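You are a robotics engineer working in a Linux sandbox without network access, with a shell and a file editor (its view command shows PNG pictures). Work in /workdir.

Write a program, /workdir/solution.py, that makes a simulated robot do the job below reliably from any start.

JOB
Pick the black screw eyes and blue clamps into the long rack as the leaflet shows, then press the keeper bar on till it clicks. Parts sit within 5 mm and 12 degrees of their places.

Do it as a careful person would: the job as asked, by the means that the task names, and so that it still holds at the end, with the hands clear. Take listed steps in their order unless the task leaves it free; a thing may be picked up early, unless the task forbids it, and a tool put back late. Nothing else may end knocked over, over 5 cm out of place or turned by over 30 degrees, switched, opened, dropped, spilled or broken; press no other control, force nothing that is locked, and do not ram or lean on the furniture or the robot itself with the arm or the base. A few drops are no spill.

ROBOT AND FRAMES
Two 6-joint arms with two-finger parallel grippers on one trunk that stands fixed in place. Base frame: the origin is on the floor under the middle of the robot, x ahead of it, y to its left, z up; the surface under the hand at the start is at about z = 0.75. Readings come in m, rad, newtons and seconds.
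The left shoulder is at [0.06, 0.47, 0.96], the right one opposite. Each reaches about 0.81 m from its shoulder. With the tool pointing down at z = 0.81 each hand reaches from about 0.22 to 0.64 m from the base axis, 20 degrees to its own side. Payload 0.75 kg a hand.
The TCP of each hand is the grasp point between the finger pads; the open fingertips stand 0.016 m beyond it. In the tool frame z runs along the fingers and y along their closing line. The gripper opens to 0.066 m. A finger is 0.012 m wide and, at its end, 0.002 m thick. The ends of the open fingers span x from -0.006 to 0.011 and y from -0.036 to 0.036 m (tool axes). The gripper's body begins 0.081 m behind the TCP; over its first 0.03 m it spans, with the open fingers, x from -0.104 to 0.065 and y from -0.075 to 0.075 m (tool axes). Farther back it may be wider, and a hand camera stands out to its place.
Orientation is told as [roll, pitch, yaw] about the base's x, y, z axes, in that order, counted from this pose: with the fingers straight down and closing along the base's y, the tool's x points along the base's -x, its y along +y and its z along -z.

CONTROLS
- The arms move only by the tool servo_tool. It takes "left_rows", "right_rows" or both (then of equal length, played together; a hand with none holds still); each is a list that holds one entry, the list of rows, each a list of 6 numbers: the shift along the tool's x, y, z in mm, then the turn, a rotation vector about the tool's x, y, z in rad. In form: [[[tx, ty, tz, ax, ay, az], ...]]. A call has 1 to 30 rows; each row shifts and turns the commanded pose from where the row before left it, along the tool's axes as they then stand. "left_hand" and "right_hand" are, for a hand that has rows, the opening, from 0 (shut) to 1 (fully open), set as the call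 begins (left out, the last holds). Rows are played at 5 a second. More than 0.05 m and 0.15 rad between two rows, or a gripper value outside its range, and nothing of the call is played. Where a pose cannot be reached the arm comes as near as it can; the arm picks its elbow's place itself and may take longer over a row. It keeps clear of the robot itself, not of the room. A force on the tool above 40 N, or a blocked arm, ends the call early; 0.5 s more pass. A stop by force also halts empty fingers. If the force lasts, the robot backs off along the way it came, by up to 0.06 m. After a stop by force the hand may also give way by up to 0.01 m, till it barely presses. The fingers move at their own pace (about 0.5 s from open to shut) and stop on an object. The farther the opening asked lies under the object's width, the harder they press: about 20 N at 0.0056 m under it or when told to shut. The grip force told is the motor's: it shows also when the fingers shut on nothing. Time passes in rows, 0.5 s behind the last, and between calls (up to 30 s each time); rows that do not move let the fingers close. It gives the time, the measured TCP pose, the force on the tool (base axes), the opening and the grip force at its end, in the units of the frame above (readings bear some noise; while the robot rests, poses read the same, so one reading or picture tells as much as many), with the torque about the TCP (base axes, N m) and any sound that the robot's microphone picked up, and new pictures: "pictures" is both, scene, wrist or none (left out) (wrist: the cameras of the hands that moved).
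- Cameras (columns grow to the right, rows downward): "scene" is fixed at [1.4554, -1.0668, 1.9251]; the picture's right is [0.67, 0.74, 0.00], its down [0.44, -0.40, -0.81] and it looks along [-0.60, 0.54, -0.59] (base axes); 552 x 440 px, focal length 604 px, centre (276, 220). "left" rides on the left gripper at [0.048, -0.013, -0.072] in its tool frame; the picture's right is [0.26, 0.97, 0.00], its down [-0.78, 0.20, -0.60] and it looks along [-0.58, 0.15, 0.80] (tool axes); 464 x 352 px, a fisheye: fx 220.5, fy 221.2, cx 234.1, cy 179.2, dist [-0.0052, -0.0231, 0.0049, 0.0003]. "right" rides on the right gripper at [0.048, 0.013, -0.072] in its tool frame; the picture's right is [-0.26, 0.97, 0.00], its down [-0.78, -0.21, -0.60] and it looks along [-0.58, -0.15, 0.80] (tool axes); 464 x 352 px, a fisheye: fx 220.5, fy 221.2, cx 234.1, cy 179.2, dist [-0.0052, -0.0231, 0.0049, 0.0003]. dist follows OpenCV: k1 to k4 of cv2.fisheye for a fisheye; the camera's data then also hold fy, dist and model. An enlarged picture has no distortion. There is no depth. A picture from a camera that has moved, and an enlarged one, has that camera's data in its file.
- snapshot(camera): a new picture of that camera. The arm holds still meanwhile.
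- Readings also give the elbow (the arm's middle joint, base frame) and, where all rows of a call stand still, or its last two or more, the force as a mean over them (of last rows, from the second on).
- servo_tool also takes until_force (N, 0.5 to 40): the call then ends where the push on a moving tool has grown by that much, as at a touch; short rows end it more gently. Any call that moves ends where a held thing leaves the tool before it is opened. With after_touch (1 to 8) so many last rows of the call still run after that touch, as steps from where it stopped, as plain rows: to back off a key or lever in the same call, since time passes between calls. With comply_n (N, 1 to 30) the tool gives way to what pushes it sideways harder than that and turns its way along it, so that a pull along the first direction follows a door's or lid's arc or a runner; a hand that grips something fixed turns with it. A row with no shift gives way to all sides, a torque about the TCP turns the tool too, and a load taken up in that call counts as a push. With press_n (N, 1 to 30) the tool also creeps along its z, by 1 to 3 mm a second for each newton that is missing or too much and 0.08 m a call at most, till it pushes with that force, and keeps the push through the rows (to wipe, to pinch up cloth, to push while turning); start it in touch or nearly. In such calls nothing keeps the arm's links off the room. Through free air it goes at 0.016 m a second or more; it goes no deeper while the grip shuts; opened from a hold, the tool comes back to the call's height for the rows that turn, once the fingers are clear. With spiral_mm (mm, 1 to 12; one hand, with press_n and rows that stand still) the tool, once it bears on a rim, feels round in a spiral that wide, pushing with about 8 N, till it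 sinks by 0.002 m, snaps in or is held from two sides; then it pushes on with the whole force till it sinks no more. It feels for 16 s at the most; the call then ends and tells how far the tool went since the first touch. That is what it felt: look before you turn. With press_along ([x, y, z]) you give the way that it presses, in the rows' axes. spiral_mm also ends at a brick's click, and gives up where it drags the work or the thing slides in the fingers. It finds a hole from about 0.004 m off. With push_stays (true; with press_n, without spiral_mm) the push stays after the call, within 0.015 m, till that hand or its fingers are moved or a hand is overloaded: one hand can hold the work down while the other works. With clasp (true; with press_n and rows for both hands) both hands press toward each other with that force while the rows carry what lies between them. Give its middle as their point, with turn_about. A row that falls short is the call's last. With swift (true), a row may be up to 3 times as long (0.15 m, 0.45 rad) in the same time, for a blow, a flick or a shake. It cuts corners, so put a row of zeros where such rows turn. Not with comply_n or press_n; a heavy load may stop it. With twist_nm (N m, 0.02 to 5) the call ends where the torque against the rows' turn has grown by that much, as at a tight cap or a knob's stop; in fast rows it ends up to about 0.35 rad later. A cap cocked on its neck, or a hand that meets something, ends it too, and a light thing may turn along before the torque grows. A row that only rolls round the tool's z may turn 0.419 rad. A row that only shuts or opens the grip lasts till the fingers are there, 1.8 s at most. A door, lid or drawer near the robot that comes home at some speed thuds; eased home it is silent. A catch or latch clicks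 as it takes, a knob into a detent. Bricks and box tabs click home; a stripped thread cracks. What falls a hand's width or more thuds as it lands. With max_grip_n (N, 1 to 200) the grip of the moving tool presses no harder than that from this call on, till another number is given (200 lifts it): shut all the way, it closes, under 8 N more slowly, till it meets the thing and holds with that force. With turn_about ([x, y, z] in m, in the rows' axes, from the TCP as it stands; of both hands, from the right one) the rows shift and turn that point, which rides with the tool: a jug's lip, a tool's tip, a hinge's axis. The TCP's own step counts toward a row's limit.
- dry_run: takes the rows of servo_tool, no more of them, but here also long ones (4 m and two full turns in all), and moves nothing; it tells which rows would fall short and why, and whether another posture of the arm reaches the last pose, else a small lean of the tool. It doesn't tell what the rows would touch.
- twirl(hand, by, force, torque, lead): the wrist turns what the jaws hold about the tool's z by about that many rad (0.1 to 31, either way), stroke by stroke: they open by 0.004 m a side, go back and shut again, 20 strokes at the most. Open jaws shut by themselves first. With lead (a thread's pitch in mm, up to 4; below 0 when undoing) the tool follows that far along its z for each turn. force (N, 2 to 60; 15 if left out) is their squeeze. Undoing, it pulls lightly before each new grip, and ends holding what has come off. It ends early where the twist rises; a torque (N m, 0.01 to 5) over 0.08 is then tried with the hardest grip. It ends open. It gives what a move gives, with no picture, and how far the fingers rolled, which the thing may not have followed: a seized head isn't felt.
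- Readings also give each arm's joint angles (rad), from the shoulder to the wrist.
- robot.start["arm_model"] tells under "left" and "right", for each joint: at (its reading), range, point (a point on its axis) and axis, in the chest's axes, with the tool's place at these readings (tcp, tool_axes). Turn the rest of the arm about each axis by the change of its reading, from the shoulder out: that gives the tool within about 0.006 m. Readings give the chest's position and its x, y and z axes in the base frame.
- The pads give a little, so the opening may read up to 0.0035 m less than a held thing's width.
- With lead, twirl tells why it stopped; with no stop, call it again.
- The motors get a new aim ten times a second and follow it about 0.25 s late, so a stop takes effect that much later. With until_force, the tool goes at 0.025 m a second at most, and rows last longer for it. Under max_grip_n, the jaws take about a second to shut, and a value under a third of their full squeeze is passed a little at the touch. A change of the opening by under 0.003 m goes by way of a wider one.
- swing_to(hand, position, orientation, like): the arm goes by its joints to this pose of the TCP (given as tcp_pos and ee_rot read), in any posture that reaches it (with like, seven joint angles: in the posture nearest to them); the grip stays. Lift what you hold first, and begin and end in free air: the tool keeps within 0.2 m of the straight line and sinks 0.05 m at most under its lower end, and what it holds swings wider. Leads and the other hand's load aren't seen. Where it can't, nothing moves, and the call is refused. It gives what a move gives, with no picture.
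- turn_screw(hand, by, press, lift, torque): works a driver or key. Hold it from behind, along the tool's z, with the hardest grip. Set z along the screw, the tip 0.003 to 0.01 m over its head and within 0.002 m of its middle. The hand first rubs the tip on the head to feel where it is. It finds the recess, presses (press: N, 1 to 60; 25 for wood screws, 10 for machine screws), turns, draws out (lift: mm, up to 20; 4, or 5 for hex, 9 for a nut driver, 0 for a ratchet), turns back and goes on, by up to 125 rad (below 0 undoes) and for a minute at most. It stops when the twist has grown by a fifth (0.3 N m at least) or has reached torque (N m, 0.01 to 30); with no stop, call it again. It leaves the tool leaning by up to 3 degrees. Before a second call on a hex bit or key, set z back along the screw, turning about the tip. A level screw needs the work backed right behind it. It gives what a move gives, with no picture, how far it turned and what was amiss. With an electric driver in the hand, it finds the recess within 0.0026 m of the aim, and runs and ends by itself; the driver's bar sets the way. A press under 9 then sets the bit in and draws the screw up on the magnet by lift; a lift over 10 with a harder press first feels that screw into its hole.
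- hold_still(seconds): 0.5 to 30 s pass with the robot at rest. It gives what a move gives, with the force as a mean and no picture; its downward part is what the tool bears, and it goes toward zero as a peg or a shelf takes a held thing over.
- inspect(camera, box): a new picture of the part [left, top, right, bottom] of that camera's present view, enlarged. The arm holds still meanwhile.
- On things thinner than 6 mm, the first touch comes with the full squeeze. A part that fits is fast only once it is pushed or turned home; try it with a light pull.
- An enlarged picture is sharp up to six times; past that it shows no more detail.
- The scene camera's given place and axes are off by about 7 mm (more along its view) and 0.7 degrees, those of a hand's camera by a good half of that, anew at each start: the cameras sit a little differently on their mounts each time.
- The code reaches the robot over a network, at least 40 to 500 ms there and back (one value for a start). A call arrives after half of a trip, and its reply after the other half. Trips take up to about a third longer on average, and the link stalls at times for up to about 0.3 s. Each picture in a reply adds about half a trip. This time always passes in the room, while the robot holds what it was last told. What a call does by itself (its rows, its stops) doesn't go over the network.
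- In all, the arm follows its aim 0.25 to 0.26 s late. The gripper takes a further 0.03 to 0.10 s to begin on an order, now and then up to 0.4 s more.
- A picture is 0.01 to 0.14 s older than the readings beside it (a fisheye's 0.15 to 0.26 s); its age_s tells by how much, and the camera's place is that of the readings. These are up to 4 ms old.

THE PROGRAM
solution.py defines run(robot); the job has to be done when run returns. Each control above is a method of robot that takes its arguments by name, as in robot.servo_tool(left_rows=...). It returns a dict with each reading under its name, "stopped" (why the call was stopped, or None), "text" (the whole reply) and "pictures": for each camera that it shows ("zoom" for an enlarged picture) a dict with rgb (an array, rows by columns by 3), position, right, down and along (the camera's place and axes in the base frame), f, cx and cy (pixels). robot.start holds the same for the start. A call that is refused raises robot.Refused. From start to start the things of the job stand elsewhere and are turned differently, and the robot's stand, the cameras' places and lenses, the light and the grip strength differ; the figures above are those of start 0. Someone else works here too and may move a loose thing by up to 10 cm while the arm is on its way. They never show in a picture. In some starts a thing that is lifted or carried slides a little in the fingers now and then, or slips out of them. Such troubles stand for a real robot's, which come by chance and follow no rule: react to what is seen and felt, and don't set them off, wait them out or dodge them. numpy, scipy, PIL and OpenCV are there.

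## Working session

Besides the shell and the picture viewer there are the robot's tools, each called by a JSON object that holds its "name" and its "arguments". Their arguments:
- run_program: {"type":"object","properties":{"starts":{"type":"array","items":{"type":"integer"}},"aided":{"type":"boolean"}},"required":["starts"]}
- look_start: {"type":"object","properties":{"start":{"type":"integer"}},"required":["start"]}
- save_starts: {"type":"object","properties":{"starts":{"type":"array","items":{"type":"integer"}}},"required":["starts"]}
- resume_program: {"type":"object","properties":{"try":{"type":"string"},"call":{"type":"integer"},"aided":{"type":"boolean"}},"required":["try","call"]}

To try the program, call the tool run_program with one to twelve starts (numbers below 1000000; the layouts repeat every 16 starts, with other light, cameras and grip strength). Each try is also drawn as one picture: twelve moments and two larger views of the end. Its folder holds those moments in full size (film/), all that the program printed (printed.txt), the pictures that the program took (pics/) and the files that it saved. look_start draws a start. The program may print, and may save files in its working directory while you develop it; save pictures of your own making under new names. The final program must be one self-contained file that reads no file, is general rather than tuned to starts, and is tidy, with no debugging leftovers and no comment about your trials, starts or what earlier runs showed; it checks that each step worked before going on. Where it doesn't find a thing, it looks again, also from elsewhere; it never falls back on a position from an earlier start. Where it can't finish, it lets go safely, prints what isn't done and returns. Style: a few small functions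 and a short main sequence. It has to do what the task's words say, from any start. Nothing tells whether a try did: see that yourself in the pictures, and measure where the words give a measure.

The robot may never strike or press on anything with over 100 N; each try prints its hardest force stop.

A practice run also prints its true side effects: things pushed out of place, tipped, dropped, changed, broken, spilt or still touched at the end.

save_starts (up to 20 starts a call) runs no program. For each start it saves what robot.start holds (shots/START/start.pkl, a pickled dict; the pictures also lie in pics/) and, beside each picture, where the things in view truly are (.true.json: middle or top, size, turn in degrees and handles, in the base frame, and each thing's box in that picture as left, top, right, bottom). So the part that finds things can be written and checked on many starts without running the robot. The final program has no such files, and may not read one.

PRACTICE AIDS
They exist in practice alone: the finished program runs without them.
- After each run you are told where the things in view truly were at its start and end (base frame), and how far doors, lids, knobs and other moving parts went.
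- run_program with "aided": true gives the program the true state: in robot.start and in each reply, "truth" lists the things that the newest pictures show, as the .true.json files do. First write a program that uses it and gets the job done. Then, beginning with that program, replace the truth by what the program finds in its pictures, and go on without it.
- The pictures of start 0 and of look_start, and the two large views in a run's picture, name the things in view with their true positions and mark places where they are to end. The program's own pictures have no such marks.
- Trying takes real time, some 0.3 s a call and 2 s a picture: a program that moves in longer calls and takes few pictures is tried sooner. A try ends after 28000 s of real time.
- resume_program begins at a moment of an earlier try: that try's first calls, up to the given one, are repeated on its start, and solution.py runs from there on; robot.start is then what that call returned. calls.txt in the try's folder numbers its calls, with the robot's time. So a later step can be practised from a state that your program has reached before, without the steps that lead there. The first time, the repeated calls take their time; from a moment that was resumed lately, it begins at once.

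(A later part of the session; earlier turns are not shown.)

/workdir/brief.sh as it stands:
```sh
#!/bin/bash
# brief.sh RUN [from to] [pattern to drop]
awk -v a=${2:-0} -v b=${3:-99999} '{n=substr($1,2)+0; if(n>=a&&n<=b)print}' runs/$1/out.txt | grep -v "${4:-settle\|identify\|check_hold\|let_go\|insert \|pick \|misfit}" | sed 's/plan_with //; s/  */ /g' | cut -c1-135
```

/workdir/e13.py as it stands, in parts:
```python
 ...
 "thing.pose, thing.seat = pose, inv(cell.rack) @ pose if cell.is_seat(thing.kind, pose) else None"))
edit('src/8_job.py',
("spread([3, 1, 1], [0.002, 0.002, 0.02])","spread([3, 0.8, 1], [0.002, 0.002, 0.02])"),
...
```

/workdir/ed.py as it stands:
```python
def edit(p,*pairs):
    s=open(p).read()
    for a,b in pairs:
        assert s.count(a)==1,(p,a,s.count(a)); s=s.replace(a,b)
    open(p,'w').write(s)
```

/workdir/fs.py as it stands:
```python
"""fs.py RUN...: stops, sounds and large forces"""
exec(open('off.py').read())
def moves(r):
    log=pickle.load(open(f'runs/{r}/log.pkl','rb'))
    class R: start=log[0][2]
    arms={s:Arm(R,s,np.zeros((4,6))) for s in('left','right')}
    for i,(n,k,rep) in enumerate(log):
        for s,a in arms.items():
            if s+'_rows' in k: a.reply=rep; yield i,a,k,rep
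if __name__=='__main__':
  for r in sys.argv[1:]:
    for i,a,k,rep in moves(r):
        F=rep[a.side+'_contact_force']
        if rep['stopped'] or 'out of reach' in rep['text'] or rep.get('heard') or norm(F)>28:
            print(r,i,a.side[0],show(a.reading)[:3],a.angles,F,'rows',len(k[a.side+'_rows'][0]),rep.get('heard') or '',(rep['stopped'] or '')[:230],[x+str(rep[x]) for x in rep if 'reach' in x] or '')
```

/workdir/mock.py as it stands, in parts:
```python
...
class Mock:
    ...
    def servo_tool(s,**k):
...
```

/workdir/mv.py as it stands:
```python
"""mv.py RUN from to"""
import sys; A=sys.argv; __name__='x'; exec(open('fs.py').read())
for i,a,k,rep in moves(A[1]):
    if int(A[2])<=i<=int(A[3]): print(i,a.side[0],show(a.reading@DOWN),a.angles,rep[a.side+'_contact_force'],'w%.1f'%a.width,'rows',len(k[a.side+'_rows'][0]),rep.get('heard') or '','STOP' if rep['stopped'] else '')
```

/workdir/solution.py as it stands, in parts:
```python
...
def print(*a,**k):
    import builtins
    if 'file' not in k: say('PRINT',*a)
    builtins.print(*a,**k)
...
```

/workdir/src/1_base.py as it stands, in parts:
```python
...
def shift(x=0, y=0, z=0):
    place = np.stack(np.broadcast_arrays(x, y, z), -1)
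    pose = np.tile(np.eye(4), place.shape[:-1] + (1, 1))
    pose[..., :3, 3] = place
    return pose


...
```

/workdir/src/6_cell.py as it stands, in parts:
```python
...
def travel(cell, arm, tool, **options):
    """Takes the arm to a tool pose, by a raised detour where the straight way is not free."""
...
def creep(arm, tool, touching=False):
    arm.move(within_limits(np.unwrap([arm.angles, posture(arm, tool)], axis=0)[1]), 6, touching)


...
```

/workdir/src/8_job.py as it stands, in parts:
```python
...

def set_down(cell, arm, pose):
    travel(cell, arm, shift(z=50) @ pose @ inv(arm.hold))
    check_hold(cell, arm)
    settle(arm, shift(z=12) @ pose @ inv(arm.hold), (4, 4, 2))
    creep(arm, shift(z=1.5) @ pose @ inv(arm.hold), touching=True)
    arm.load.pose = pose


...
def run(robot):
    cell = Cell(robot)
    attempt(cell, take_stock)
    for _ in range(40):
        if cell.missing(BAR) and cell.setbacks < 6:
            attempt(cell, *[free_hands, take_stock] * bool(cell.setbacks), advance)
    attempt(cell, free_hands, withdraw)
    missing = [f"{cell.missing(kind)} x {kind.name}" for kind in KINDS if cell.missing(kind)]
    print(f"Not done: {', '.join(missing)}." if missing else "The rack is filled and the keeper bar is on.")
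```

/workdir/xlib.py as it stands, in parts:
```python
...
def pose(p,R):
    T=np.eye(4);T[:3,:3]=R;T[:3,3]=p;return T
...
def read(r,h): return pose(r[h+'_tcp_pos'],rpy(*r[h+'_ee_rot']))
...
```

```bash
cd /workdir && cat src/7_find.py; cat an59.py; python an59.py '0[123][0-9]'
```

```text
# ---------------------------------------------------------------- finding things

AREA = np.moveaxis(np.mgrid[150:720:1.5, -450:650:1.5, PAD_Z + 3:PAD_Z + 4][..., 0], 0, -1)


def disc(width):
    return cv2.getStructuringElement(cv2.MORPH_ELLIPSE, (round(width / 3) * 2 + 1,) * 2)


def from_above(view, image):
    return (sample(image, view.project(AREA)) > 0.5).astype(np.uint8)


def blobs(view, colour, widest, least_area):
    """The middles of the narrow patches of a colour that lie on the warm tones of the workplace."""
    mask, ground = (from_above(view, colour_mask(view, shade)) for shade in (colour, LIT))
    unseen = 1 - from_above(view, view.clear) * (AREA[..., X] > TRUNK_X + 10)
    mask[cv2.dilate(cv2.erode(mask | unseen, disc(widest)), disc(widest + 6)) > 0] = 0
    count, labels = cv2.connectedComponents(cv2.dilate(mask, disc(21 if colour == BLUE else 6)))
    for label in range(1, count):
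        patch = (labels == label) & mask
        if patch.sum() * 1.5 ** 2 > least_area and ground[cv2.dilate(patch, disc(30)) > patch].mean() > 0.55:
            yield AREA[patch > 0].mean(0)


def fit_in_turn(model, guess, views, covariance):
    """Fits one view after the other, as the poses of their cameras agree only to a millimetre."""
    total = Fit(guess, covariance, 0, 0)
    for view in views:
        found = fit(model, total.pose, [view], total.covariance + spread(1, 0.001), 7)
        total = Fit(found.pose, found.covariance, total.matched + found.matched, total.share + found.share / len(views))
    return total


def identify(kind, spot, views):
    """The pose of the part of this kind that the views show near the spot, if any."""
    middle = shift(*kind.model[:, :3].mean(0))
    poses = np.vstack(shift(*spot) @ turn(Z, np.radians(range(0, 360, 10))) @ kind.lies[:, None] @ inv(middle))
    level, free = [], []
    for order in itertools.permutations(views):
        for guess in likely_poses(kind.model, poses, order[0], 5):
            flat = shift(*(guess @ middle)[:3, 3]) @ turn(Z, heading(guess)) @ inv(middle)
            level.append(fit_in_turn(kind.model, flat, order, spread(8, [0.002, 0.002, 0.15])))
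            free += [fit_in_turn(kind.model, pose, order, spread(8, 0.15)) for pose in (guess, level[-1].pose)]
    found = plainer(max(level), max(free))
    return found.pose if np.greater((found.matched, found.share), kind.proof).all() else None


def find_rack(cell, arm):
    for x, y in ((420, 90), (360, 60), (480, 60), (420, -20), (420, 200)):
        aim(cell, arm, (x, y, PAD_Z), (-20, 0, 340), 0)
        view = arm.picture((x, y, PAD_Z), 330)
        mask = cv2.morphologyEx(from_above(view, colour_mask(view, ORANGE)), cv2.MORPH_OPEN, disc(40))
        if mask.any():
            poses = shift(*np.median(AREA[mask > 0], 0)[:2], RACK_Z) @ turn(Z, np.radians(range(-90, 90, 3)))
            guesses = likely_poses(RACK_MODEL[RACK_MODEL[:, 11] == ORANGE], poses, view, 3)
            found = best_fit(RACK_MODEL, [*guesses, cell.rack], [view], spread(10, 0.05), 15)
            if found.share > 0.4:
                if norm((found.pose - cell.rack)[:2, 3]) > 10 or cell.setbacks > 2:
                    cell.covariance, cell.calibrated = np.diag(FIRST_DOUBT ** 2), False
                cell.change([*found.pose[:2, 3], heading(found.pose)] - cell.state[:3])
                cell.doubt_rack(10)
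                if cell.sees_rack(arm):
                    return
    raise Failed("the rack was not found")


def find_furniture(cell, views):
    """Locates what the arms must keep clear of: the leaflet, the pad, and the foam and trays behind it."""
    def search(model, z, xs, ys, loose):
        guesses = shift(*(grid(xs, ys, [z]) + [*cell.middle, 0]).T)
        pose = best_fit(model, guesses, views, spread([50, loose, 0.1], [3e-4, 3e-4, 0.1]), 25, 1.2).pose
        return shift(*pose[:2, 3], z) @ turn(Z, heading(pose))

    leaflet = search(LEAFLET_MODEL, TABLE_Z + 2, (-110, -50, 10), range(-700, -440, 50), 50)
    cell.furniture["leaflet"] = leaflet @ PANEL @ shift(z=-25), (300, 424, 54)
    pad = search(PAD_MODEL, PAD_Z, (-110, -50, 10), (-60, 0, 60), 50)
    cell.furniture["pad"] = pad @ shift(z=-21), (225, 565, 40)
    x, y = pad[:2, 3] - cell.middle
    foam = search(FOAM_MODEL, FOAM_Z, (x + 145, x + 175), [y], 1)
    cell.furniture["foam"] = foam @ shift(200, -180, -30), (400, 550, 60)
    cell.furniture["trays"] = foam @ shift(27, 300, -38), (100, 330, 60)


def calibrate(cell, arm):
    """Shows the arm's camera the rack from several sides, and its own fingers."""
    spot = apply(cell.rack, [-10, 0.1 * arm.shoulder[Y], 0])[0]
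    for yaw, distance, opening in ((0, 170, 50), (1.1, 120, 35), (2.2, 140, 20), (-1.2, 130, 35)):
        aim(cell, arm, spot, (0, 0, distance), opening, -yaw * np.sign(arm.shoulder[Y]))
        if not cell.sees_rack(arm):
            raise Failed("the rack is not where it was")
        view = cell.look(arm, apply(arm.tool, np.vstack(finger_corners(arm.width, 0))), 22)
        view.clear[4:-4, 4:-4] = 1
        cell.learn(arm, view, finger_model(arm.width), lambda: arm.tool)


def note(cell, arm, kind, spot):
    """Takes a closer picture of a spot at which a part may lie that is not known yet."""
    if not cell.things_at(spot):
        pose = identify(kind, spot, [cell.look(arm, spot, 75)])
        if pose is not None and abs(pose[Z, 3] - spot[Z]) < 23 and not cell.things_at(Thing(kind, pose).middle):
            cell.things.append(Thing(kind, pose))


def overview(cell):
    """Looks over the whole table from above; after a setback, from other places than before."""
    left, right = cell.arms
    for arm, x, y in ((left, 0, 0), (left, -110, 0), (left, -110, 260), (left, 0, 260),
                      (right, -110, -260), (right, 0, -260)):
        spot = (*cell.middle + (x, y) + RANDOM.uniform(-20, 20, 2) * min(cell.setbacks, 3), PAD_Z)
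        aim(cell, arm, spot, (-20, 0, 340), 0)
        yield arm, cell.look(arm, spot, 190)


def survey(cell):
    views = []
    for arm, view in overview(cell):
        for kind in (BAR, CLAMP, EYE):
            for spot in blobs(view, kind.model[0, 11], *kind.blob):
                if abs(spot[Y] - view.pose[Y, 3]) < 300 and spot[X] < cell.middle[X] + 190:
                    note(cell, arm, kind, spot)
        views.append(view)
    find_furniture(cell, views)


def search_seats(cell, arm, kind):
    spots = [Thing(kind, seat).middle for seat in cell.rack @ kind.seats]
    aim(cell, arm, np.mean(spots, 0), (0, 0, 200), 0)
    for spot in spots:
        note(cell, arm, kind, spot)


def take_stock(cell):
    """Finds the rack and the loose parts anew, and what else has not been measured yet."""
    left, right = cell.arms
    cell.things = [thing for thing in cell.things if thing.seated]
    find_rack(cell, left)
    if "pad" not in cell.furniture:
        cell.middle = cell.state[:2].copy()
        find_furniture(cell, [view for _, view in overview(cell)])
    if not cell.calibrated:
        calibrate(cell, right)
        calibrate(cell, left)
        cell.calibrated = True
    survey(cell)
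    for kind in KINDS:
        if len(cell.known(kind)) < kind.count:
            search_seats(cell, left, kind)


def nearest_arm(cell, thing):
    return min(cell.arms, key=lambda arm: norm(thing.middle - arm.shoulder) + 100 * (arm.side == "right"))


def right_side_up(cell, pose):
    """The parts look alike from both sides. One that has tipped off the pad has its top side turned outward."""
    pad, size = cell.furniture["pad"]
    outward = unit((pose - pad)[:2, 3] / np.square(size[:2]))
    return pose if pose[:3, Z] @ [*0.4 * outward, 1] > 0 else pose @ turn(X, np.pi)


def examine(cell, arm, thing):
    """Locates the thing closely, from two sides, and sees whether it is in a seat."""
    views = []
    for offset in ((25, 55 * np.sign(arm.shoulder[Y]), 95), (30, 0, 85)):
        aim(cell, arm, thing.middle, offset, 45)
        cell.doubt_rack(0.5)
        views.append(cell.look(arm, thing.points, 30))
    for view in views:
        view.pose = arm.camera_at(view.angles)
        cell.hide_things(view, but=thing)
    pose = identify(thing.kind, thing.middle, views)
    if pose is None:
        cell.things.remove(thing)
        raise Failed(f"a {thing.kind.name} is no longer where it was")
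    thing.pose, thing.seat = right_side_up(cell, pose), None
    if cell.is_seat(thing.kind, thing.pose) and any(view.shows_rack for view in views):
        thing.seat = inv(cell.rack) @ thing.pose
    for double in cell.things_at(thing.middle):
        if double is not thing and double.kind is thing.kind:
            cell.things.remove(double)
import glob,re,sys
for f in sorted(glob.glob(f'runs/{sys.argv[1]}_start*/out.txt')):
    if '024_' in f: continue
    L=open(f).read().splitlines()
    for i,l in enumerate(L):
        m=re.search(r'set_down (.) <.*\|(\S+) (\S+) (\S+)>',l)
        if m and abs(float(m[4]))>30 and i and 'plan' in L[i-1] and abs(float(re.search(r'grip<.*? (\S+)> to',L[i-1])[1]))>60:
            ch=next(x for x in L[i:] if 'check_hold' in x); st=next(x for x in L[i:] if 'settle' in x); ex=[x for x in L[i:] if 'examine' in x][1]
            print(f[5:-8],l.split(']')[0],m[1],m[2],m[4],re.search(r'w\S+ grip<.*?> \w+',ch)[0],'->',re.search(r'\S+ \S+>|FAILED',ex)[0])
020_start23 [249 L -11.2 41.0 w10.8 grip<-3.5 3.0 0.1|-156.4 1.1 88.2> plain -> 0.0 -0.0>
020_start28 [286 R 48.8 41.0 w10.8 grip<-2.2 1.6 -0.1|-164.3 -0.1 90.0> plain -> 0.0 0.0>
021_start35 [188 R -131.2 41.0 w10.7 grip<-5.2 1.9 -1.1|-154.9 0.0 90.0> FREE -> 0.0 0.0>
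021_start39 [219 L 78.8 41.0 w10.9 grip<-0.1 -1.2 -0.5|-175.5 0.7 92.1> plain -> -0.0 -0.0>
021_start51 [183 R -131.2 41.0 w10.8 grip<-2.2 1.7 -0.7|-154.3 -0.0 90.0> FREE -> 0.0 0.0>
021_start55 [201 L -11.2 41.0 w10.9 grip<-3.2 1.8 0.1|-164.5 1.2 88.8> plain -> 0.0 -0.0>
022_start60 [326 R -78.8 -41.0 w11.3 grip<-1.9 -2.5 -0.9|-3.7 -3.5 85.2> plain -> 0.0 0.0>
022_start67 [181 R 101.2 -41.0 w10.8 grip<-0.7 -1.7 0.1|154.2 -0.0 -90.0> plain -> 0.0 0.0>
022_start71 [180 L -11.2 41.0 w10.7 grip<-2.7 1.4 -0.2|-167.4 0.0 90.0> plain -> 0.0 0.0>
022_start87 [213 L -11.2 41.0 w10.8 grip<-3.9 2.0 0.0|-165.4 0.1 90.0> plain -> 0.0 0.0>
023_start92 [298 R -78.8 -41.0 w10.6 grip<-0.4 -6.9 0.1|-6.0 -3.3 80.9> plain -> 0.0 0.0>
025_start103 [223 L 18.8 41.0 w10.9 grip<-2.4 1.6 -0.1|-165.1 0.0 90.1> plain -> 0.0 0.0>
025_start108 [284 R -78.8 -41.0 w10.7 grip<-3.2 -2.3 0.2|164.9 0.0 -90.0> plain -> 0.0 -0.0>
029_start119 [352 L -11.2 41.0 w10.6 grip<-1.8 1.7 -0.1|-164.6 1.5 88.4> plain -> 0.0 -0.0>
029_start124 [534 R -78.8 -41.0 w10.7 grip<-2.3 -2.2 -0.1|162.3 -0.0 -90.0> plain -> 0.0 -0.0>
030_start124 [258 R -78.8 -41.0 w10.8 grip<-3.0 -4.8 -0.8|-10.3 -3.7 84.4> FREE -> 0.0 0.0>
030_start131 [171 R 131.2 -41.0 w11.0 grip<-2.2 -1.0 0.5|152.3 0.0 -90.0> plain -> 15.1 -94.7>
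030_start131 [195 R 101.2 -41.0 w10.9 grip<-2.0 -2.6 -0.4|-4.9 -2.9 82.8> FREE -> 11.3 -88.1>
030_start131 [218 R 101.2 -41.0 w10.7 grip<-2.2 -0.7 0.7|162.1 1.4 -89.0> plain -> 15.2 -89.5>
030_start131 [242 R 101.2 -41.0 w10.7 grip<-2.7 -2.5 -0.8|-23.0 -2.6 84.1> FREE -> 15.1 -89.6>
030_start131 [267 R 101.2 -41.0 w10.9 grip<-2.1 -1.2 -1.0|-5.5 -3.5 84.5> plain -> 15.1 -89.5>
030_start131 [291 R 101.2 -41.0 w10.8 grip<-1.5 -2.2 -0.1|-8.3 -1.2 81.8> FREE -> 14.8 -89.8>
030_start131 [314 R 101.2 -41.0 w11.0 grip<-3.3 -1.0 -0.1|-15.0 -0.0 90.0> FREE -> 0.0 0.0>
```

```bash
cd /workdir && sed -n 165,182p runs/030_start131/calls.txt | cut -c1-260; ./brief.sh 030_start131 160 180 | cut -c1-220; python mv.py 030_start131 166 176 | cut -c1-220
```

```text
165 310.1 s servo_tool
166 310.4 s inspect
167 312.1 s servo_tool
168 313.7 s servo_tool
169 315.6 s servo_tool
170 319.0 s servo_tool
171 319.3 s inspect
172 323.3 s servo_tool
173 323.6 s inspect
174 326.3 s servo_tool
175 328.0 s servo_tool
176 329.2 s servo_tool
177 331.1 s servo_tool
178 333.7 s servo_tool
179 338.4 s servo_tool
180 338.8 s inspect
181 340.7 s servo_tool
182 341.0 s inspect
[163] examine R seated=False <-179.5 -20.4 -9.4|73.5 14.8 -90.2> 
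[163] plan 22.3 R grip<-2.8 -2.3 1.1|-24.3 3.4 -70.3> to<269.2 -79.4 771.8|101.2 9.9 -41.0> 
[171] plan 15.7 R grip<-2.8 -2.3 1.1|-24.3 3.4 -70.3> to<268.1 -79.7 771.8|131.2 9.9 -41.0> 
[171] set_down R <268.1 -79.7 771.8|131.2 9.9 -41.0>
167 r [221.5 102.7 801.2  69.2 -10.5  24.5] [ 1.15  1.15  0.78  0.49  1.11 -0.29] [-5.5, -13.0, 1.5] w24.8 rows 3  
168 r [218.2 105.8 786.   69.2 -10.2  24.5] [ 1.16  1.19  0.76  0.5   1.09 -0.29] [-5.5, -13.0, 3.5] w24.8 rows 4  
169 r [218.1 106.6 785.8  69.2 -10.3  24.5] [ 1.16  1.19  0.75  0.5   1.09 -0.29] [-5.9, -14.3, 2.4] w11.0 rows 4  
170 r [217.2 106.1 838.7  69.7 -10.   24.7] [ 1.16  1.11  0.72  0.47  1.2  -0.24] [2.4, 5.6, -4.3] w11.0 rows 13  
172 r [283.6 -71.8 849.8 108.4 -15.   50.5] [ 0.83  1.18  0.75  0.59  1.92 -1.19] [1.8, 2.0, 2.0] w11.0 rows 9  
174 r [278.5 -69.6 810.5 108.  -14.8  51.2] [ 0.84  1.25  0.75  0.58  1.86 -1.22] [-4.9, -5.2, 4.3] w11.0 rows 8  
175 r [283.2 -69.2 799.4 107.7 -15.2  50.5] [ 0.83  1.27  0.74  0.58  1.84 -1.23] [-0.2, 0.7, 0.7] w11.0 rows 4  
176 r [283.2 -69.4 799.6 107.7 -15.2  50.6] [ 0.83  1.27  0.74  0.58  1.84 -1.23] [-5.1, -5.8, 0.5] w11.0 rows 2  
```

```bash
cd /workdir && cat src/2_outlines.py src/3_vision.py; cat build.py rec.py dev.py inj.py
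```

```text
# ---------------------------------------------------------------- outlines
# A model is a list of short rods, one to a row: middle, direction, the side on which it can
# be an outline, radius, how strictly it keeps to that side, and colour.

DARK, GREY, BLUE, ORANGE, WHITE, YELLOW, LIT = range(7)


def wire(points, radius, colour, side=(0, 0, 0), strict=-1, step=2):
    rows = []
    for a, b in itertools.pairwise(np.array(points, float)):
        count = max(1, round(norm(b - a) / step))
        rows += [np.r_[a + (b - a) * (i + 0.5) / count, unit(b - a), side, radius, strict, colour]
                 for i in range(count)]
    return np.array(rows)


def block(middle, size, radius, colour, strict=0.707):
    half = np.array(size) / 2 - radius
    sides = [(np.roll([0, a, b], axis), np.eye(3)[axis]) for axis in (X, Y, Z) for a, b in grid((-1, 1), (-1, 1))]
    return np.vstack([wire([middle + half * (side - way), middle + half * (side + way)],
                           radius, colour, unit(side), strict, 3) for side, way in sides])


def rim(points, colour, step=3):
    """The edge of a level face that lies to the left of the line through the points."""
    return np.vstack([wire([a, b], 0, colour, np.cross(unit(b - a), [0, 0, 1]), 0.3, step)
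                      for a, b in itertools.pairwise(np.array(points, float))])


def sheet_of(length, width, colour, z=0, step=8):
    corners = np.array([(1, 1, 1), (-1, 1, 1), (-1, -1, 1), (1, -1, 1), (1, 1, 1)]) * [length / 2, width / 2, z]
    return rim(corners, colour, step)


def wall(length):
    return placed(rim([(-length / 2, -1.55, 3.2), (length / 2, -1.55, 3.2)], LIT), turn(Z, [0, np.pi]))


def arc(radius, z=0, half=180, count=13):
    return apply(turn(Z, np.radians(np.linspace(-half, half, count))), [radius, 0, z])[:, 0]


def placed(model, poses):
    return np.vstack([np.c_[apply(pose, model[:, :3]), model[:, 3:6] @ pose[:3, :3].T,
                            model[:, 6:9] @ pose[:3, :3].T, model[:, 9:]] for pose in poses])


def sleeve(start, end):
    """The blue sleeve of a clamp's lever. Seen steeply, its sides mirror the ground and only its top shows."""
    way, angles = np.sign(end - start), np.radians([90, 60, 30, 0, 0, -30, -60, -90])
    normals = np.c_[way * np.cos(angles), 0 * angles, np.sin(angles)]
    tip = np.repeat([(end - 3 * way, 0, 1.3), (end - 3 * way, 0, -1.3)], 4, 0) + 3 * normals
    rows = [wire(point + grid([0], (-0.75, 0.75), [0]), 1.8, BLUE, normal, 0.965, 0.5)
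            for point, normal in zip(tip, normals)]
    for a, b in itertools.pairwise(np.vstack([(start, 0, 4.3), tip, (start, 0, -4.3)])):
        side = np.cross(unit(b - a), [0, way, 0])
        rows.append(wire([a, b], 1.8, BLUE, side, -0.1 if side[Z] > 0.1 else 0.4, 1.5))
    return np.vstack(rows)


def finger_corners(width, back):
    """The corners of both fingers, so far behind their tips, in the tool frame."""
    tip = np.array([(8.4, 0, 0), (-1.4, 0, 0), (-1.4, 1.4, 0), (8.4, 1.4, 0)]) + [0, width / 2 - 0.2, 15.5]
    corners = tip + back * np.array([(0.28, 0.04, -1), (-0.36, 0.1, -1), (-0.19, 0.3, -1), (0.21, 0.43, -1)])
    return np.array([corners, corners * [1, -1, 1]])


def finger_model(width):
    rows = []
    for tip, root, sign in zip(finger_corners(width, 0), finger_corners(width, 26), (1, -1)):
        for i, side in enumerate([(1, -1, 0.3), (-1, -1, 0.3), (-1, 1, 0.7), (1, 1, 0.7)]):
            rows.append(wire([tip[i], root[i]], 0, DARK, unit(np.multiply(side, [1, sign, 1])), 0.65))
        rows.append(wire(tip[:2], 0, DARK, unit([0, -sign, 1]), 0.7))
        rows.append(wire(tip[2:], 0, DARK, unit([0, sign, 1.4]), 0.7))
    return np.vstack(rows)


PEGS = shift(26, [41, 88, 135], 0)
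POCKETS = shift(-16.7, [-21.85, -75.85, -129.85], 0)
LEVERS = shift(y=[8.4, -8.4]) @ turn(Z, [-0.26, 0.26])

PEG_MODEL = np.vstack([wire([(0, 0, 24), (0, 0, 47)], 3.7, WHITE), rim(arc(16.6, 7, count=25), LIT, 5)])
POCKET_MODEL = np.vstack([placed(wall(48), shift(y=[13.9, -13.9]) @ turn(Z, [-0.263, 0.263])),
                          placed(wall(36), [shift(-29.5) @ turn(Z, np.pi / 2)])])
RACK_MODEL = np.vstack([block([0, 0, -3], (100, 330, 6), 2, ORANGE),
                        placed(PEG_MODEL, PEGS), placed(POCKET_MODEL, POCKETS)])
EYE_MODEL = np.vstack([wire([(-22, -0.6, 0), *arc(12.95, 0, 124, 28), (-22, 0.6, 0)], 2.85, DARK),
                       wire([(-25, 0, 0), (-31, 0, 0)], 2.85, DARK), wire([(-32, 0, 0), (-62, 0, 0)], 2.3, DARK)])
CLAMP_MODEL = placed(np.vstack([sleeve(-3, -24.8), sleeve(17.5, 24.6)]), LEVERS)
BAR_MODEL = np.vstack([[rod for rod in block([0, 0, 0], (125, 18, 16), 0.3, DARK, 0.86) if rod[Z] < 7],
                       sheet_of(125, 18, GREY, 8, 2)])
PAD_MODEL = sheet_of(220, 560, YELLOW)
FOAM_MODEL = rim([(0, 50, 0), (0, -250, 0)], LIT, 8)
PANEL = shift(-96) @ turn(Y, np.radians(-62)) @ shift(148)
LEAFLET_MODEL = np.vstack([sheet_of(193, 420, WHITE), placed(sheet_of(297, 420, WHITE), [PANEL])])


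# ---------------------------------------------------------------- pictures

def camera_pose(picture):
    pose = shift(*np.multiply(picture["position"], 1000))
    pose[:3, :3] = Rotation.from_matrix(np.c_[picture["right"], picture["down"], picture["along"]]).as_matrix()
    return pose


class View:
    """An enlarged picture with the pose of its camera and the joint angles of its arm."""

    def __init__(self, picture, pose, angles=None):
        self.rgb = cv2.GaussianBlur(picture["rgb"].astype(np.float32), (0, 0), 0.7)
        self.focal, self.middle = picture["f"], np.array([picture["cx"], picture["cy"]]) - 0.5
        self.pose, self.angles, self.shows_rack = pose, angles, False
        self.clear = np.pad(np.ones(np.subtract(self.rgb.shape[:2], 8), np.float32), 4)

    def project(self, points):
        local = apply(inv(self.pose), points)
        return local[..., :2] / np.maximum(local[..., 2:], 5) * self.focal + self.middle

    def hide(self, points):
        cv2.fillConvexPoly(self.clear, cv2.convexHull(self.project(points).round().astype(np.int32)), 0)


def sample(image, pixels):
    """The image at a table of pixel positions."""
    return cv2.remap(image, pixels.astype(np.float32), None, cv2.INTER_LINEAR)


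def outline(model, pose, view):
    """Points, outward normals and colours of the outline that the view should show."""
    across = np.cross(model[:, 3:6], unit(model[:, :3] - apply(inv(pose), view.pose[:3, 3])))
    rods, across = np.vstack([model, model]), np.vstack([across, -across])
    normals = unit(across)
    points = apply(pose, rods[:, :3] + normals * rods[:, 9:10])
    keep = ((normals * rods[:, 6:9]).sum(1) >= rods[:, 10]) & (norm(across, axis=1) > 0.25)
    keep &= sample(view.clear, view.project(points)[None])[0] > 0.5
    return points[keep], normals[keep] @ pose[:3, :3].T, rods[keep, 11]


def edge_strength(strips, colours):
    """How strongly each strip of pixels steps from its colour to the warm tones of the workplace."""
    red, green, blue = strips.transpose(2, 0, 1)
    warmth = red - blue
    hue = (green - blue) / np.maximum(warmth, 1)
    (red_in, blue_in, warm_in, hue_in), (red_out, blue_out, warm_out, hue_out) = (
        np.roll([red, blue, warmth, hue], by, 2) for by in (2, -3))
    dull = warm_in < 0.5 * warm_out
    orange = (hue_in < 0.48) & (warm_in > 0.4 * red_in)
    fits = np.choose(colours, [dull & (red_in < 0.85 * red_out),
                               warm_in * red_out < 0.6 * warm_out * red_in,
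                               dull & (np.minimum(warm_in, np.roll(warm_in, 1, 1)) < 4),
                               orange & (hue_in < hue_out - 0.07) & (red_in > 0.6 * red_out),
                               dull & (blue_in > blue_out),
                               (hue_in > hue_out + 0.04) & (warm_in > 0.25 * red_in) & (hue_out > 0.42),
                               (abs(hue_in - hue_out) < 0.2) & (warm_in > 0.3 * red_in)])
    level = np.select([colours == GREY, colours == ORANGE, colours == YELLOW, colours == LIT],
                      [-2.5 * warmth, 2 * red - 3 * green + 0.6 * blue, 250 * hue, red + green], -warmth)
    fits &= warm_out > np.maximum(0.25 * red_out, 15)
    fits |= (colours == BLUE) & (warm_in < np.minimum(4 * warm_out, -25))  # a full blue stands out on any ground
    return np.roll(level, 1, 1) - np.roll(level, -1, 1), fits


def find_edges(model, pose, view, reach):
    """For each outline point: how it moves with the pose, how far off its edge is (or nan),
    how much a pixel is there, and what it counts for among the points that cover it."""
    points, normals, colours = outline(model, pose, view)
    if not len(points):
        return np.zeros((0, 9))
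    pixels, flat = view.project(points), normals @ view.pose[:3, :2]
    scale = apply(inv(view.pose), points)[:, Z] / view.focal * norm(flat, axis=1)
    span = np.clip(reach / scale, 2.5, 40)[:, None]
    steps = np.arange(-int(span.max()) - 4, int(span.max()) + 5)
    strips = sample(view.rgb, pixels[:, None] + unit(flat)[:, None] * steps[:, None])
    slope, fits = edge_strength(strips, colours.astype(int)[:, None])
    fits &= (abs(steps) <= span) & (slope > 5) & (slope >= np.roll(slope, 1, 1)) & (slope >= np.roll(slope, -1, 1))
    best = np.maximum((fits * slope * np.exp(-1.5 * (steps / span) ** 2)).argmax(1), 1)
    before, peak, after = (slope[np.arange(len(best)), best + i] for i in (-1, 0, 1))
    offset = steps[best] + 0.5 * (before - after) / np.minimum(before - 2 * peak + after, -1e-6)
    own_normals = normals @ pose[:3, :3]
    _, cell, crowd = np.unique((pixels * scale.mean() // 1.2) @ [1, 1e4], return_inverse=True, return_counts=True)
    return np.c_[own_normals, np.cross(apply(inv(pose), points), own_normals),
                 np.where(fits.any(1), offset * scale, np.nan), scale, 1 / crowd[cell]]


@dataclass
class Fit:
    pose: np.ndarray
    covariance: np.ndarray
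    matched: float
    share: float

    @property
    def merit(self):
        return self.matched * self.share ** 0.5

    def __gt__(self, other):
        return self.merit > other.merit


def fit(model, guess, views, covariance, reach, rough=0.35, nudge=np.zeros(6)):
    """Moves the model from a guessed pose until its outline lies on the edges in the views."""
    pose, prior = guess @ twist(nudge), inv(covariance)
    for reach in np.maximum(np.geomspace(reach, 2.5 * rough, 3 + round(np.sqrt(reach))), 3.5 * rough):
        edges = np.vstack([find_edges(model, pose, view, reach) for view in views])
        found = edges[np.isfinite(edges[:, 6])]
        motion, offset, noise = found[:, :6], found[:, 6], np.hypot(found[:, 7], rough)
        step = np.zeros(6)
        for tolerance in reach * np.array([1, 0.5, 0.25, 0.2]):
            weight = 1 / (1 + ((offset - motion @ step) / np.maximum(tolerance, noise / 2)) ** 2) / noise ** 2
            information = motion.T * weight @ motion + prior
            step = inv(information) @ (motion.T * weight @ offset - prior @ untwist(inv(guess) @ pose))
        pose = pose @ twist(step)
    matched = found[abs(offset - motion @ step) < noise, 8].sum()
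    return Fit(pose, inv(information), matched, matched / max(edges[:, 8].sum(), 1))


def best_fit(model, guesses, *details):
    return max(fit(model, guess, *details) for guess in guesses)


def plainer(plain, free):
    """The fit with less freedom, unless the other one is clearly better."""
    return free if free.matched > 1.13 * plain.matched and free.share > 1.13 * plain.share else plain


def spread(mm, rad):
    """The covariance of a pose that is uncertain by so much along and about its own axes."""
    return np.diag(np.r_[np.broadcast_to(mm, 3), np.broadcast_to(rad, 3)] ** 2.0)


def colour_mask(view, colour):
    red, green, blue = view.rgb.transpose(2, 0, 1)
    warmth = red - blue
    around = cv2.morphologyEx(warmth, cv2.MORPH_CLOSE, np.ones((31, 31)))
    warm = (warmth > np.maximum(0.3 * red, 18)) & (warmth > 0.45 * around)
    masks = {DARK: ~warm & (blue < red + 25) & (red < 130),
             BLUE: blue > np.maximum(1.2 * red, red + 10),
             ORANGE: (warmth > 0.4 * red + 10) & (green - blue < 0.47 * warmth),
             LIT: warm}
    return masks[colour] * view.clear


def likely_poses(model, poses, view, count):
    """The poses at which the model best covers its colour in the view, each slid to where it does."""
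    mask = cv2.GaussianBlur(colour_mask(view, model[0, 11]), (0, 0), view.focal / norm((poses[0] - view.pose)[:3, 3]))
    slides = grid(range(-27, 28, 3), range(-27, 28, 3), [0])
    moves = view.project(poses[0, :3, 3] + slides) - view.project(poses[0, :3, 3])
    scores = np.zeros((len(poses), len(slides)))
    for score, pose in zip(scores, poses):
        points, normals, _ = outline(model, pose, view)
        if len(points):
            inner, outer = (sample(mask, view.project(points + by * normals) + moves[:, None]) for by in (-1.6, 2.4))
            score += (inner - outer - 0.2).sum(1)
    return [shift(*slides[scores[i].argmax()]) @ poses[i] for i in np.argsort(-scores.max(1))[:count]]
import sys,glob
open('solution.py','w').write(''.join(open(f).read() for f in sorted(glob.glob('src/*.py'))+sys.argv[1:]))
import importlib; importlib.import_module('solution')


import pickle, time, traceback
class Rec:
    def __init__(s,robot): s.robot=robot; s.log=[('start',{},robot.start)]; s.start=robot.start; s.Refused=robot.Refused
    def __getattr__(s,n):
        def f(**k):
            r=getattr(s.robot,n)(**k); c=dict(r); c['pictures']={a:{x:y for x,y in p.items() if x!='rgb'} for a,p in r.get('pictures',{}).items()}
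            s.log.append((n,k,c)); return r
        return f
    def save(s,name='log.pkl'): pickle.dump(s.log,open(name,'wb'))

_out=None; _depth=[0]; _robot=[None]; FITS=[]
def say(*a):
    if _out: print(f'[{len(_robot[0].log)-1}]'+' '*_depth[0],*a,file=_out,flush=True)
def fmt(v):
    if isinstance(v,np.ndarray) and v.shape==(4,4):
        T=v if v[2,2]>-0.3 else v@DOWN
        return '<%.1f %.1f %.1f|%.1f %.1f %.1f>'%(*T[:3,3],*Rotation.from_matrix(T[:3,:3]).as_euler('ZYX',degrees=True))
    if isinstance(v,Thing): return v.kind.name.split()[-1]+fmt(v.pose)
    if isinstance(v,Kind): return v.name.split()[-1]
    if isinstance(v,Arm): return v.side[0].upper()
    if isinstance(v,Fit): return 'fit%s n%.0f s%.2f'%(fmt(v.pose),v.matched,v.share)
    if isinstance(v,Plan): return 'plan inf' if v.cost>1e9 else 'plan %.1f %s grip%s to%s'%(v.cost,fmt(v.arm),fmt(v.grip['tool']@FINGERTIP@turn(X,np.pi)),fmt(v.target))
    if isinstance(v,(bool,np.bool_,str,int)) or v is None: return str(v)
    if isinstance(v,float): return '%.2f'%v
    if isinstance(v,np.ndarray) and v.size<7: return str(v.round(1))
    return ''
def trace(name,after=None,enter=False):
    if name not in globals(): return
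    f=globals()[name]
    def g(*a,**k):
        if enter: say(name,*filter(None,map(fmt,a)))
        _depth[0]+=1; t=time.process_time(); n=len(_robot[0].log)
        try: r=f(*a,**k)
        except Failed as e: say(name,'FAILED',e); raise
        finally: _depth[0]-=1
        t=time.process_time()-t
        if after or not enter: say(name,after(r,a,len(_robot[0].log)-n) if after else fmt(r),'cpu%.0f'%t if t>2 else '')
        return r
    globals()[name]=g
_fit=fit; _best=best_fit; _inbest=[0]
def fit(model,guess,views,*a,**k):
    r=_fit(model,guess,views,*a,**k)
    if not _inbest[0]: FITS.append((len(_robot[0].log)-1,model,r,[(v,v.pose) for v in views])); del FITS[:-KEEP]
    return r
def best_fit(model,guesses,views,*a):
    _inbest[0]=1; r=_best(model,guesses,views,*a); _inbest[0]=0; FITS.append((len(_robot[0].log)-1,model,r,[(v,v.pose) for v in views])); return r
_plainer=plainer; _pl=['']
def plainer(a,b):
    r=_plainer(a,b); _pl[0]='%s n%.0f/%.0f s%.2f/%.2f'%('plain' if r is a else 'FREE',a.matched,b.matched,a.share,b.share); _pl[1:]=[r]; return r
KEEP=100
def last(i=-1): return 'n%.0f s%.2f'%(FITS[i][2].matched,FITS[i][2].share)
for n in ('transfer','pick','insert','calibrate','survey','let_go','set_down','free_hands'): trace(n,enter=True)
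trace('plan_with'); trace('press_home',lambda r,a,n:f'{r} x{n} '); trace('misfit',lambda r,a,n:'%.2f %.1f %s'%(r,0,fmt(shift(z=a[0].kind.heights[2])@inv(a[1])@a[0].pose)))
trace('examine',lambda r,a,n:f'{fmt(a[1])} seated={a[2].seated} {fmt(inv(a[0].rack)@a[2].pose)}')
trace('identify',lambda r,a,n:f'{fmt(a[0])} {fmt(a[1])} {"NO" if r is None else "ok"} {fmt(_pl[1].pose)} {_pl[0]}')
trace('settle',lambda r,a,n:f'{r} x{n} z{a[1][2,3]:.0f} {fmt(((a[0].tool-a[1])@FINGERTIP)[:3,3])}')
trace('check_hold',lambda r,a,n:f'w{a[1].width:.1f} grip{fmt(inv(a[1].hold)@FINGERTIP@turn(X,np.pi))} {_pl[0]} rack {_learned[0]}')
trace('find_rack',lambda r,a,n:fmt(a[0].rack)+last())
trace('find_furniture',lambda r,a,n:' '.join(k+fmt(v[0] if k!='leaflet' else v[0]@shift(z=25)@inv(PANEL)) for k,v in a[0].furniture.items() if k in('leaflet','pad','foam')))
_learn=Cell.learn; _learned=['']
def learn(self,arm,view,model,where):
    global cell
    cell=self; a=inv(self.rack)@arm.tool; del FITS[:]; r=_learn(self,arm,view,model,where); f=max(x[2] for x in FITS)
    d=(inv(self.rack)@arm.tool-a)[:3,3]; _learned[0]='%s n%.0f s%.2f'%(r,f.matched,f.share)
    if (r and norm(d)>3) or (not r and f.matched/max(f.share,1e-3)>100): say('learn',fmt(arm),len(FITS),_learned[0],fmt(d))
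    return r
Cell.learn=learn
_run=run
def print(*a,**k):
    import builtins
    if 'file' not in k: say('PRINT',*a)
    builtins.print(*a,**k)
def run(robot): dev(robot,_run)
def dev(robot,body,out='out.txt'):
    global _out
    live=not hasattr(type(robot),'replay'); robot=_robot[0]=Rec(robot) if live else robot; _out=open(out,'w')
    try: body(robot)
    except Exception: say(traceback.format_exc()); print('EXC',traceback.format_exc()[-300:]) if live else 0
    finally:
        if live: robot.save()

_ins=insert; _gave={EYE:0,CLAMP:2,BAR:0}
def insert(cell,arm,seat):
    if _gave[arm.load.kind]:
        _gave[arm.load.kind]-=1
        travel(cell,arm,shift(z=arm.load.kind.heights[0]+10)@cell.rack@seat@inv(arm.hold))
        raise Failed("practice give-up")
    return _ins(cell,arm,seat)
_tr=transfer; _nose=CLAMP.grips['opening']==20; _cost=CLAMP.grips['cost'].copy()
def transfer(cell,thing):
    force=thing.kind is CLAMP and not _gave[CLAMP] and not cell.setbacks and not hasattr(thing,'forced') and thing.pose[Z,3]>762 and thing.pose[Z,Z]>0.7
    thing.forced=True
    CLAMP.grips['cost']=_cost-30*force*_nose
    return _tr(cell,thing)
```

```bash
cd /workdir && python mv.py 030_start131 176 179 | cut -c1-200; cat > t_lay.py <<'E'

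def run(robot):
    def show(tag):
        r=robot.snapshot(camera="right")
        tr=r.get("truth")
        items=tr if isinstance(tr,list) else [x for v in tr.values() for x in (v if isinstance(v,list) else [v])]
        for t in items:
            if 'clamp' in str(t): print(tag,str(t)[:330])
    show('held')
    r=robot.servo_tool(right_rows=[[[0]*6]*4],right_hand=17.5/66)
    show('open')
    for i in range(3):
        r=robot.servo_tool(right_rows=[[[0,0,-6,0,0,0]]])
        print(r['right_tcp_pos'])
        show('back')
E
python - <<'E'
open('solution.py','w').write(open('t_lay.py').read())
E
```

```text
176 r [283.2 -69.4 799.6 107.7 -15.2  50.6] [ 0.83  1.27  0.74  0.58  1.84 -1.23] [-5.1, -5.8, 0.5] w11.0 rows 2  
177 r [283.1 -69.4 800.  107.7 -15.2  50.6] [ 0.83  1.27  0.74  0.58  1.84 -1.23] [-6.4, -6.7, -0.4] w17.4 rows 4  
178 r [316.8 -64.9 830.2 108.6 -15.7  50.6] [ 0.79  1.36  0.44  0.6   2.04 -1.16] [-12.9, -13.1, 2.4] w17.4 rows 9  
179 r [275.6 -25.6 871.1  14.9   4.1   2.2] [1.09 0.79 1.14 0.08 1.23 0.8 ] [6.4, 11.8, -2.5] w44.7 rows 19  
```

{"name": "resume_program", "arguments": {"try": "030_start131", "call": 176, "aided": true}}

```text
start 131: the program ran to its end; ended at 337 s after 9 calls; force stops 0; side effects: none; picture: runs/031_start131/film.png
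truly, at the start (base frame, m): peg rack middle [0.388, 0.13, 0.789], turned -90.0 degrees; black screw eye middle [0.327, 0.477, 0.753], turned 49.0 degrees; black screw eye middle [0.3, 0.339, 0.764], turned -174.0 degrees; black screw eye middle [0.229, 0.017, 0.764], turned 51.0 degrees; blue spring clamp middle [0.236, 0.168, 0.767], turned 169.0 degrees; blue spring clamp middle [0.207, 0.109, 0.752], turned 73.0 degrees; blue spring clamp middle [0.313, -0.106, 0.767], turned 30.0 degrees; keeper bar middle [0.425, 0.05, 0.775], turned -90.0 degrees; clamp lever middle [0.209, 0.114, 0.767], turned to -0.0 degrees (shut 0.0, open 27.0); test pad middle [0.34, 0.13, 0.755], turned -90.0 degrees; clamp lever middle [0.322, -0.119, 0.767], turned to -0.0 degrees (shut 0.0, open 27.0); clamp lever middle [0.238, 0.183, 0.767], turned to -0.0 degrees (shut 0.0, open 27.0); clamp tray middle [0.512, 0.36, 0.766], turned -90.0 degrees; eye tray middle [0.512, 0.515, 0.766], turned -90.0 degrees; spring clamp middle [0.647, -0.009, 0.796], turned 60.0 degrees; clamp lever middle [0.662, -0.017, 0.796], turned to -0.0 degrees (shut 0.0, open 27.0)
truly, at the end (base frame, m): peg rack middle [0.388, 0.13, 0.789], turned -90.0 degrees; black screw eye middle [0.39, 0.265, 0.778], turned 178.0 degrees; black screw eye middle [0.39, 0.219, 0.778], turned 179.0 degrees; black screw eye middle [0.392, 0.17, 0.778], turned 180.0 degrees; blue spring clamp middle [0.236, 0.168, 0.767], turned 169.0 degrees; blue spring clamp middle [0.262, -0.08, 0.763], turned 118.0 degrees; blue spring clamp middle [0.313, -0.106, 0.767], turned 30.0 degrees; keeper bar middle [0.425, 0.05, 0.775], turned -90.0 degrees; clamp lever middle [0.259, -0.076, 0.778], turned to -0.0 degrees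 (shut 0.0, open 27.0); clamp lever middle [0.322, -0.119, 0.767], turned to -0.0 degrees (shut 0.0, open 27.0); test pad middle [0.34, 0.13, 0.755], turned -90.0 degrees; clamp lever middle [0.238, 0.183, 0.767], turned to -0.0 degrees (shut 0.0, open 27.0); screw eye middle [0.646, -0.116, 0.793], turned -74.0 degrees; rack leaflet middle [0.332, -0.433, 0.883], turned -95.0 degrees; foam pad middle [0.685, -0.042, 0.77]; screw eye middle [0.725, -0.006, 0.793], turned -109.0 degrees
truly, parts that move: clamp lever turns from 0 (shut) to 27 (open) degrees: -0 at the start, -0 to -0 on the way, -0 at the end; clamp lever turns from 0 (shut) to 27 (open) degrees: -0 at the start, -0 to -0 on the way, -0 at the end; clamp lever turns from 0 (shut) to 27 (open) degrees: -0 at the start, -0 to -0 on the way, -0 at the end; clamp lever turns from 0 (shut) to 27 (open) degrees: -0 at the start, -0 to -0 on the way, -0 at the end; clamp lever turns from 0 (shut) to 27 (open) degrees: -0 at the start, -0 to -0 on the way, -0 at the end; clamp lever turns from 0 (shut) to 27 (open) degrees: -0 at the start, -0 to -0 on the way, -0 at the end; clamp lever turns from 0 (shut) to 27 (open) degrees: -0 at the start, -0 to -0 on the way, -0 at the end; clamp lever turns from 0 (shut) to 27 (open) degrees: -0 at the start, -0 to -0 on the way, -0 at the end
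_open': [0.0, 27.0]}
back {'name': 'clamp lever', 'centre': [0.238, 0.183, 0.767], 'handles': [[0.259, 0.187, 0.767]], 'moves': 'turns', 'axis': [0.0, 0.0, -1.0], 'pivot': [0.234, 0.177, 0.767], 'now': -0.0, 'shut_open': [0.0, 27.0]}
[0.2912, -0.0667, 0.8108]
back {'name': 'blue spring clamp', 'centre': [0.236, 0.168, 0.767], 'size': [0.051, 0.017, 0.012], 'yaw': 169.0, 'tilt': 0, 'foot_top_z': [0.761, 0.773]}
back {'name': 'blue spring clamp', 'centre': [0.262, -0.08, 0.763], 'size': [0.051, 0.017, 0.012], 'yaw': 118.0, 'tilt': 90, 'foot_top_z': [0.748, 0.777]}
back {'name': 'blue spring clamp', 'centre': [0.313, -0.106, 0.767], 'size': [0.051, 0.017, 0.012], 'yaw': 30.0, 'tilt': 0, 'foot_top_z': [0.761, 0.773]}
back {'name': 'clamp lever', 'centre': [0.259, -0.076, 0.778], 'handles': [[0.267, -0.091, 0.79]], 'moves': 'turns', 'axis': [0.89, 0.46, 0.0], 'pivot': [0.259, -0.075, 0.77], 'now': -0.0, 'shut_open': [0.0, 27.0]}
back {'name': 'clamp lever', 'centre': [0.322, -0.119, 0.767], 'handles': [[0.309, -0.136, 0.767]], 'moves': 'turns', 'axis': [0.0, 0.0, -1.0], 'pivot': [0.321, -0.111, 0.767], 'now': -0.0, 'shut_open': [0.0, 27.0]}
back {'name': 'clamp lever', 'centre': [0.238, 0.183, 0.767], 'handles': [[0.259, 0.187, 0.767]], 'moves': 'turns', 'axis': [0.0, 0.0, -1.0], 'pivot': [0.234, 0.177, 0.767], 'now': -0.0, 'shut_open': [0.0, 27.0]}
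[0.2956, -0.0659, 0.8146]
back {'name': 'blue spring clamp', 'centre': [0.236, 0.168, 0.767], 'size': [0.051, 0.017, 0.012], 'yaw': 169.0, 'tilt': 0, 'foot_top_z': [0.761, 0.773]}
back {'name': 'blue spring clamp', 'centre': [0.262, -0.08, 0.763], 'size': [0.051, 0.017, 0.012], 'yaw': 118.0, 'tilt': 90, 'foot_top_z': [0.748, 0.777]}
back {'name': 'blue spring clamp', 'centre': [0.313, -0.106, 0.767], 'size': [0.051, 0.017, 0.012], 'yaw': 30.0, 'tilt': 0, 'foot_top_z': [0.761, 0.773]}
back {'name': 'clamp lever', 'centre': [0.259, -0.076, 0.778], 'handles': [[0.267, -0.091, 0.79]], 'moves': 'turns', 'axis': [0.89, 0.46, 0.0], 'pivot': [0.259, -0.075, 0.77], 'now': -0.0, 'shut_open': [0.0, 27.0]}
back {'name': 'clamp lever', 'centre': [0.322, -0.119, 0.767], 'handles': [[0.309, -0.136, 0.767]], 'moves': 'turns', 'axis': [0.0, 0.0, -1.0], 'pivot': [0.321, -0.111, 0.767], 'now': -0.0, 'shut_open': [0.0, 27.0]}
back {'name': 'clamp lever', 'centre': [0.238, 0.183, 0.767], 'handles': [[0.259, 0.187, 0.767]], 'moves': 'turns', 'axis': [0.0, 0.0, -1.0], 'pivot': [0.234, 0.177, 0.767], 'now': -0.0, 'shut_open': [0.0, 27.0]}
```

```bash
cd /workdir && grep -v -e '0.168\|0.183\|-0.106\|-0.119' runs/031_start131/printed.txt | cut -c1-220; ls runs/031_start131/pics
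```

```text
held {'name': 'blue spring clamp', 'centre': [0.264, -0.079, 0.771], 'size': [0.051, 0.017, 0.012], 'yaw': 129.0, 'tilt': 43, 'foot_top_z': [0.757, 0.785]}
held {'name': 'clamp lever', 'centre': [0.272, -0.07, 0.781], 'handles': [[0.288, -0.08, 0.789]], 'moves': 'turns', 'axis': [0.6, 0.33, -0.73], 'pivot': [0.266, -0.071, 0.776], 'now': -0.0, 'shut_open': [0.0, 27.0]}
open {'name': 'blue spring clamp', 'centre': [0.263, -0.08, 0.766], 'size': [0.051, 0.017, 0.012], 'yaw': 125.0, 'tilt': 59, 'foot_top_z': [0.75, 0.781]}
open {'name': 'clamp lever', 'centre': [0.268, -0.072, 0.779], 'handles': [[0.281, -0.083, 0.789]], 'moves': 'turns', 'axis': [0.76, 0.4, -0.51], 'pivot': [0.264, -0.073, 0.772], 'now': -0.0, 'shut_open': [0.0, 27.0]}
[0.2858, -0.0677, 0.8059]
back {'name': 'blue spring clamp', 'centre': [0.263, -0.08, 0.765], 'size': [0.051, 0.017, 0.012], 'yaw': 124.0, 'tilt': 66, 'foot_top_z': [0.749, 0.781]}
back {'name': 'clamp lever', 'centre': [0.266, -0.073, 0.779], 'handles': [[0.278, -0.085, 0.79]], 'moves': 'turns', 'axis': [0.81, 0.42, -0.4], 'pivot': [0.263, -0.073, 0.772], 'now': -0.0, 'shut_open': [0.0, 27.0]}
[0.2912, -0.0667, 0.8108]
back {'name': 'blue spring clamp', 'centre': [0.262, -0.08, 0.763], 'size': [0.051, 0.017, 0.012], 'yaw': 118.0, 'tilt': 90, 'foot_top_z': [0.748, 0.777]}
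back {'name': 'clamp lever', 'centre': [0.259, -0.076, 0.778], 'handles': [[0.267, -0.091, 0.79]], 'moves': 'turns', 'axis': [0.89, 0.46, 0.0], 'pivot': [0.259, -0.075, 0.77], 'now': -0.0, 'shut_open': [0.0, 27.0]}
[0.2956, -0.0659, 0.8146]
back {'name': 'blue spring clamp', 'centre': [0.262, -0.08, 0.763], 'size': [0.051, 0.017, 0.012], 'yaw': 118.0, 'tilt': 90, 'foot_top_z': [0.748, 0.777]}
back {'name': 'clamp lever', 'centre': [0.259, -0.076, 0.778], 'handles': [[0.267, -0.091, 0.79]], 'moves': 'turns', 'axis': [0.89, 0.46, 0.0], 'pivot': [0.259, -0.075, 0.77], 'now': -0.0, 'shut_open': [0.0, 27.0]}
211_right.json
211_right.png
213_right.json
213_right.png
216_right.json
216_right.png
218_right.json
218_right.png
220_right.json
220_right.png
```

```bash
cd /workdir && python - <<'E'
from ed import edit
edit('src/8_job.py',
("""def set_down(cell, arm, pose):
    travel(""","""def set_down(cell, arm, pose):
    \"\"\"Lowers the held part to the pad. A tilted one has to touch it, or it swings upright when let go.\"\"\"
    travel("""),
("creep(arm, shift(z=1.5) @ pose @ inv(arm.hold), touching=True)","creep(arm, shift(z=1.5 if pose[Z, Z] > 0.9 else -3) @ pose @ inv(arm.hold), touching=True)"),
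("cell.setbacks < 6","cell.setbacks < 8"))
E
export OMP_NUM_THREADS=1; python build.py rec.py dev.py && (python mock.py 3 | tail -3 & python mock.py 12 | tail -3; wait)
```

```text
Setback: the blue clamp sits askew in the fingers.
The rack is filled and the keeper bar is on.
3 calls 330 cpu 44
The rack is filled and the keeper bar is on.
12 calls 365 cpu 52
```

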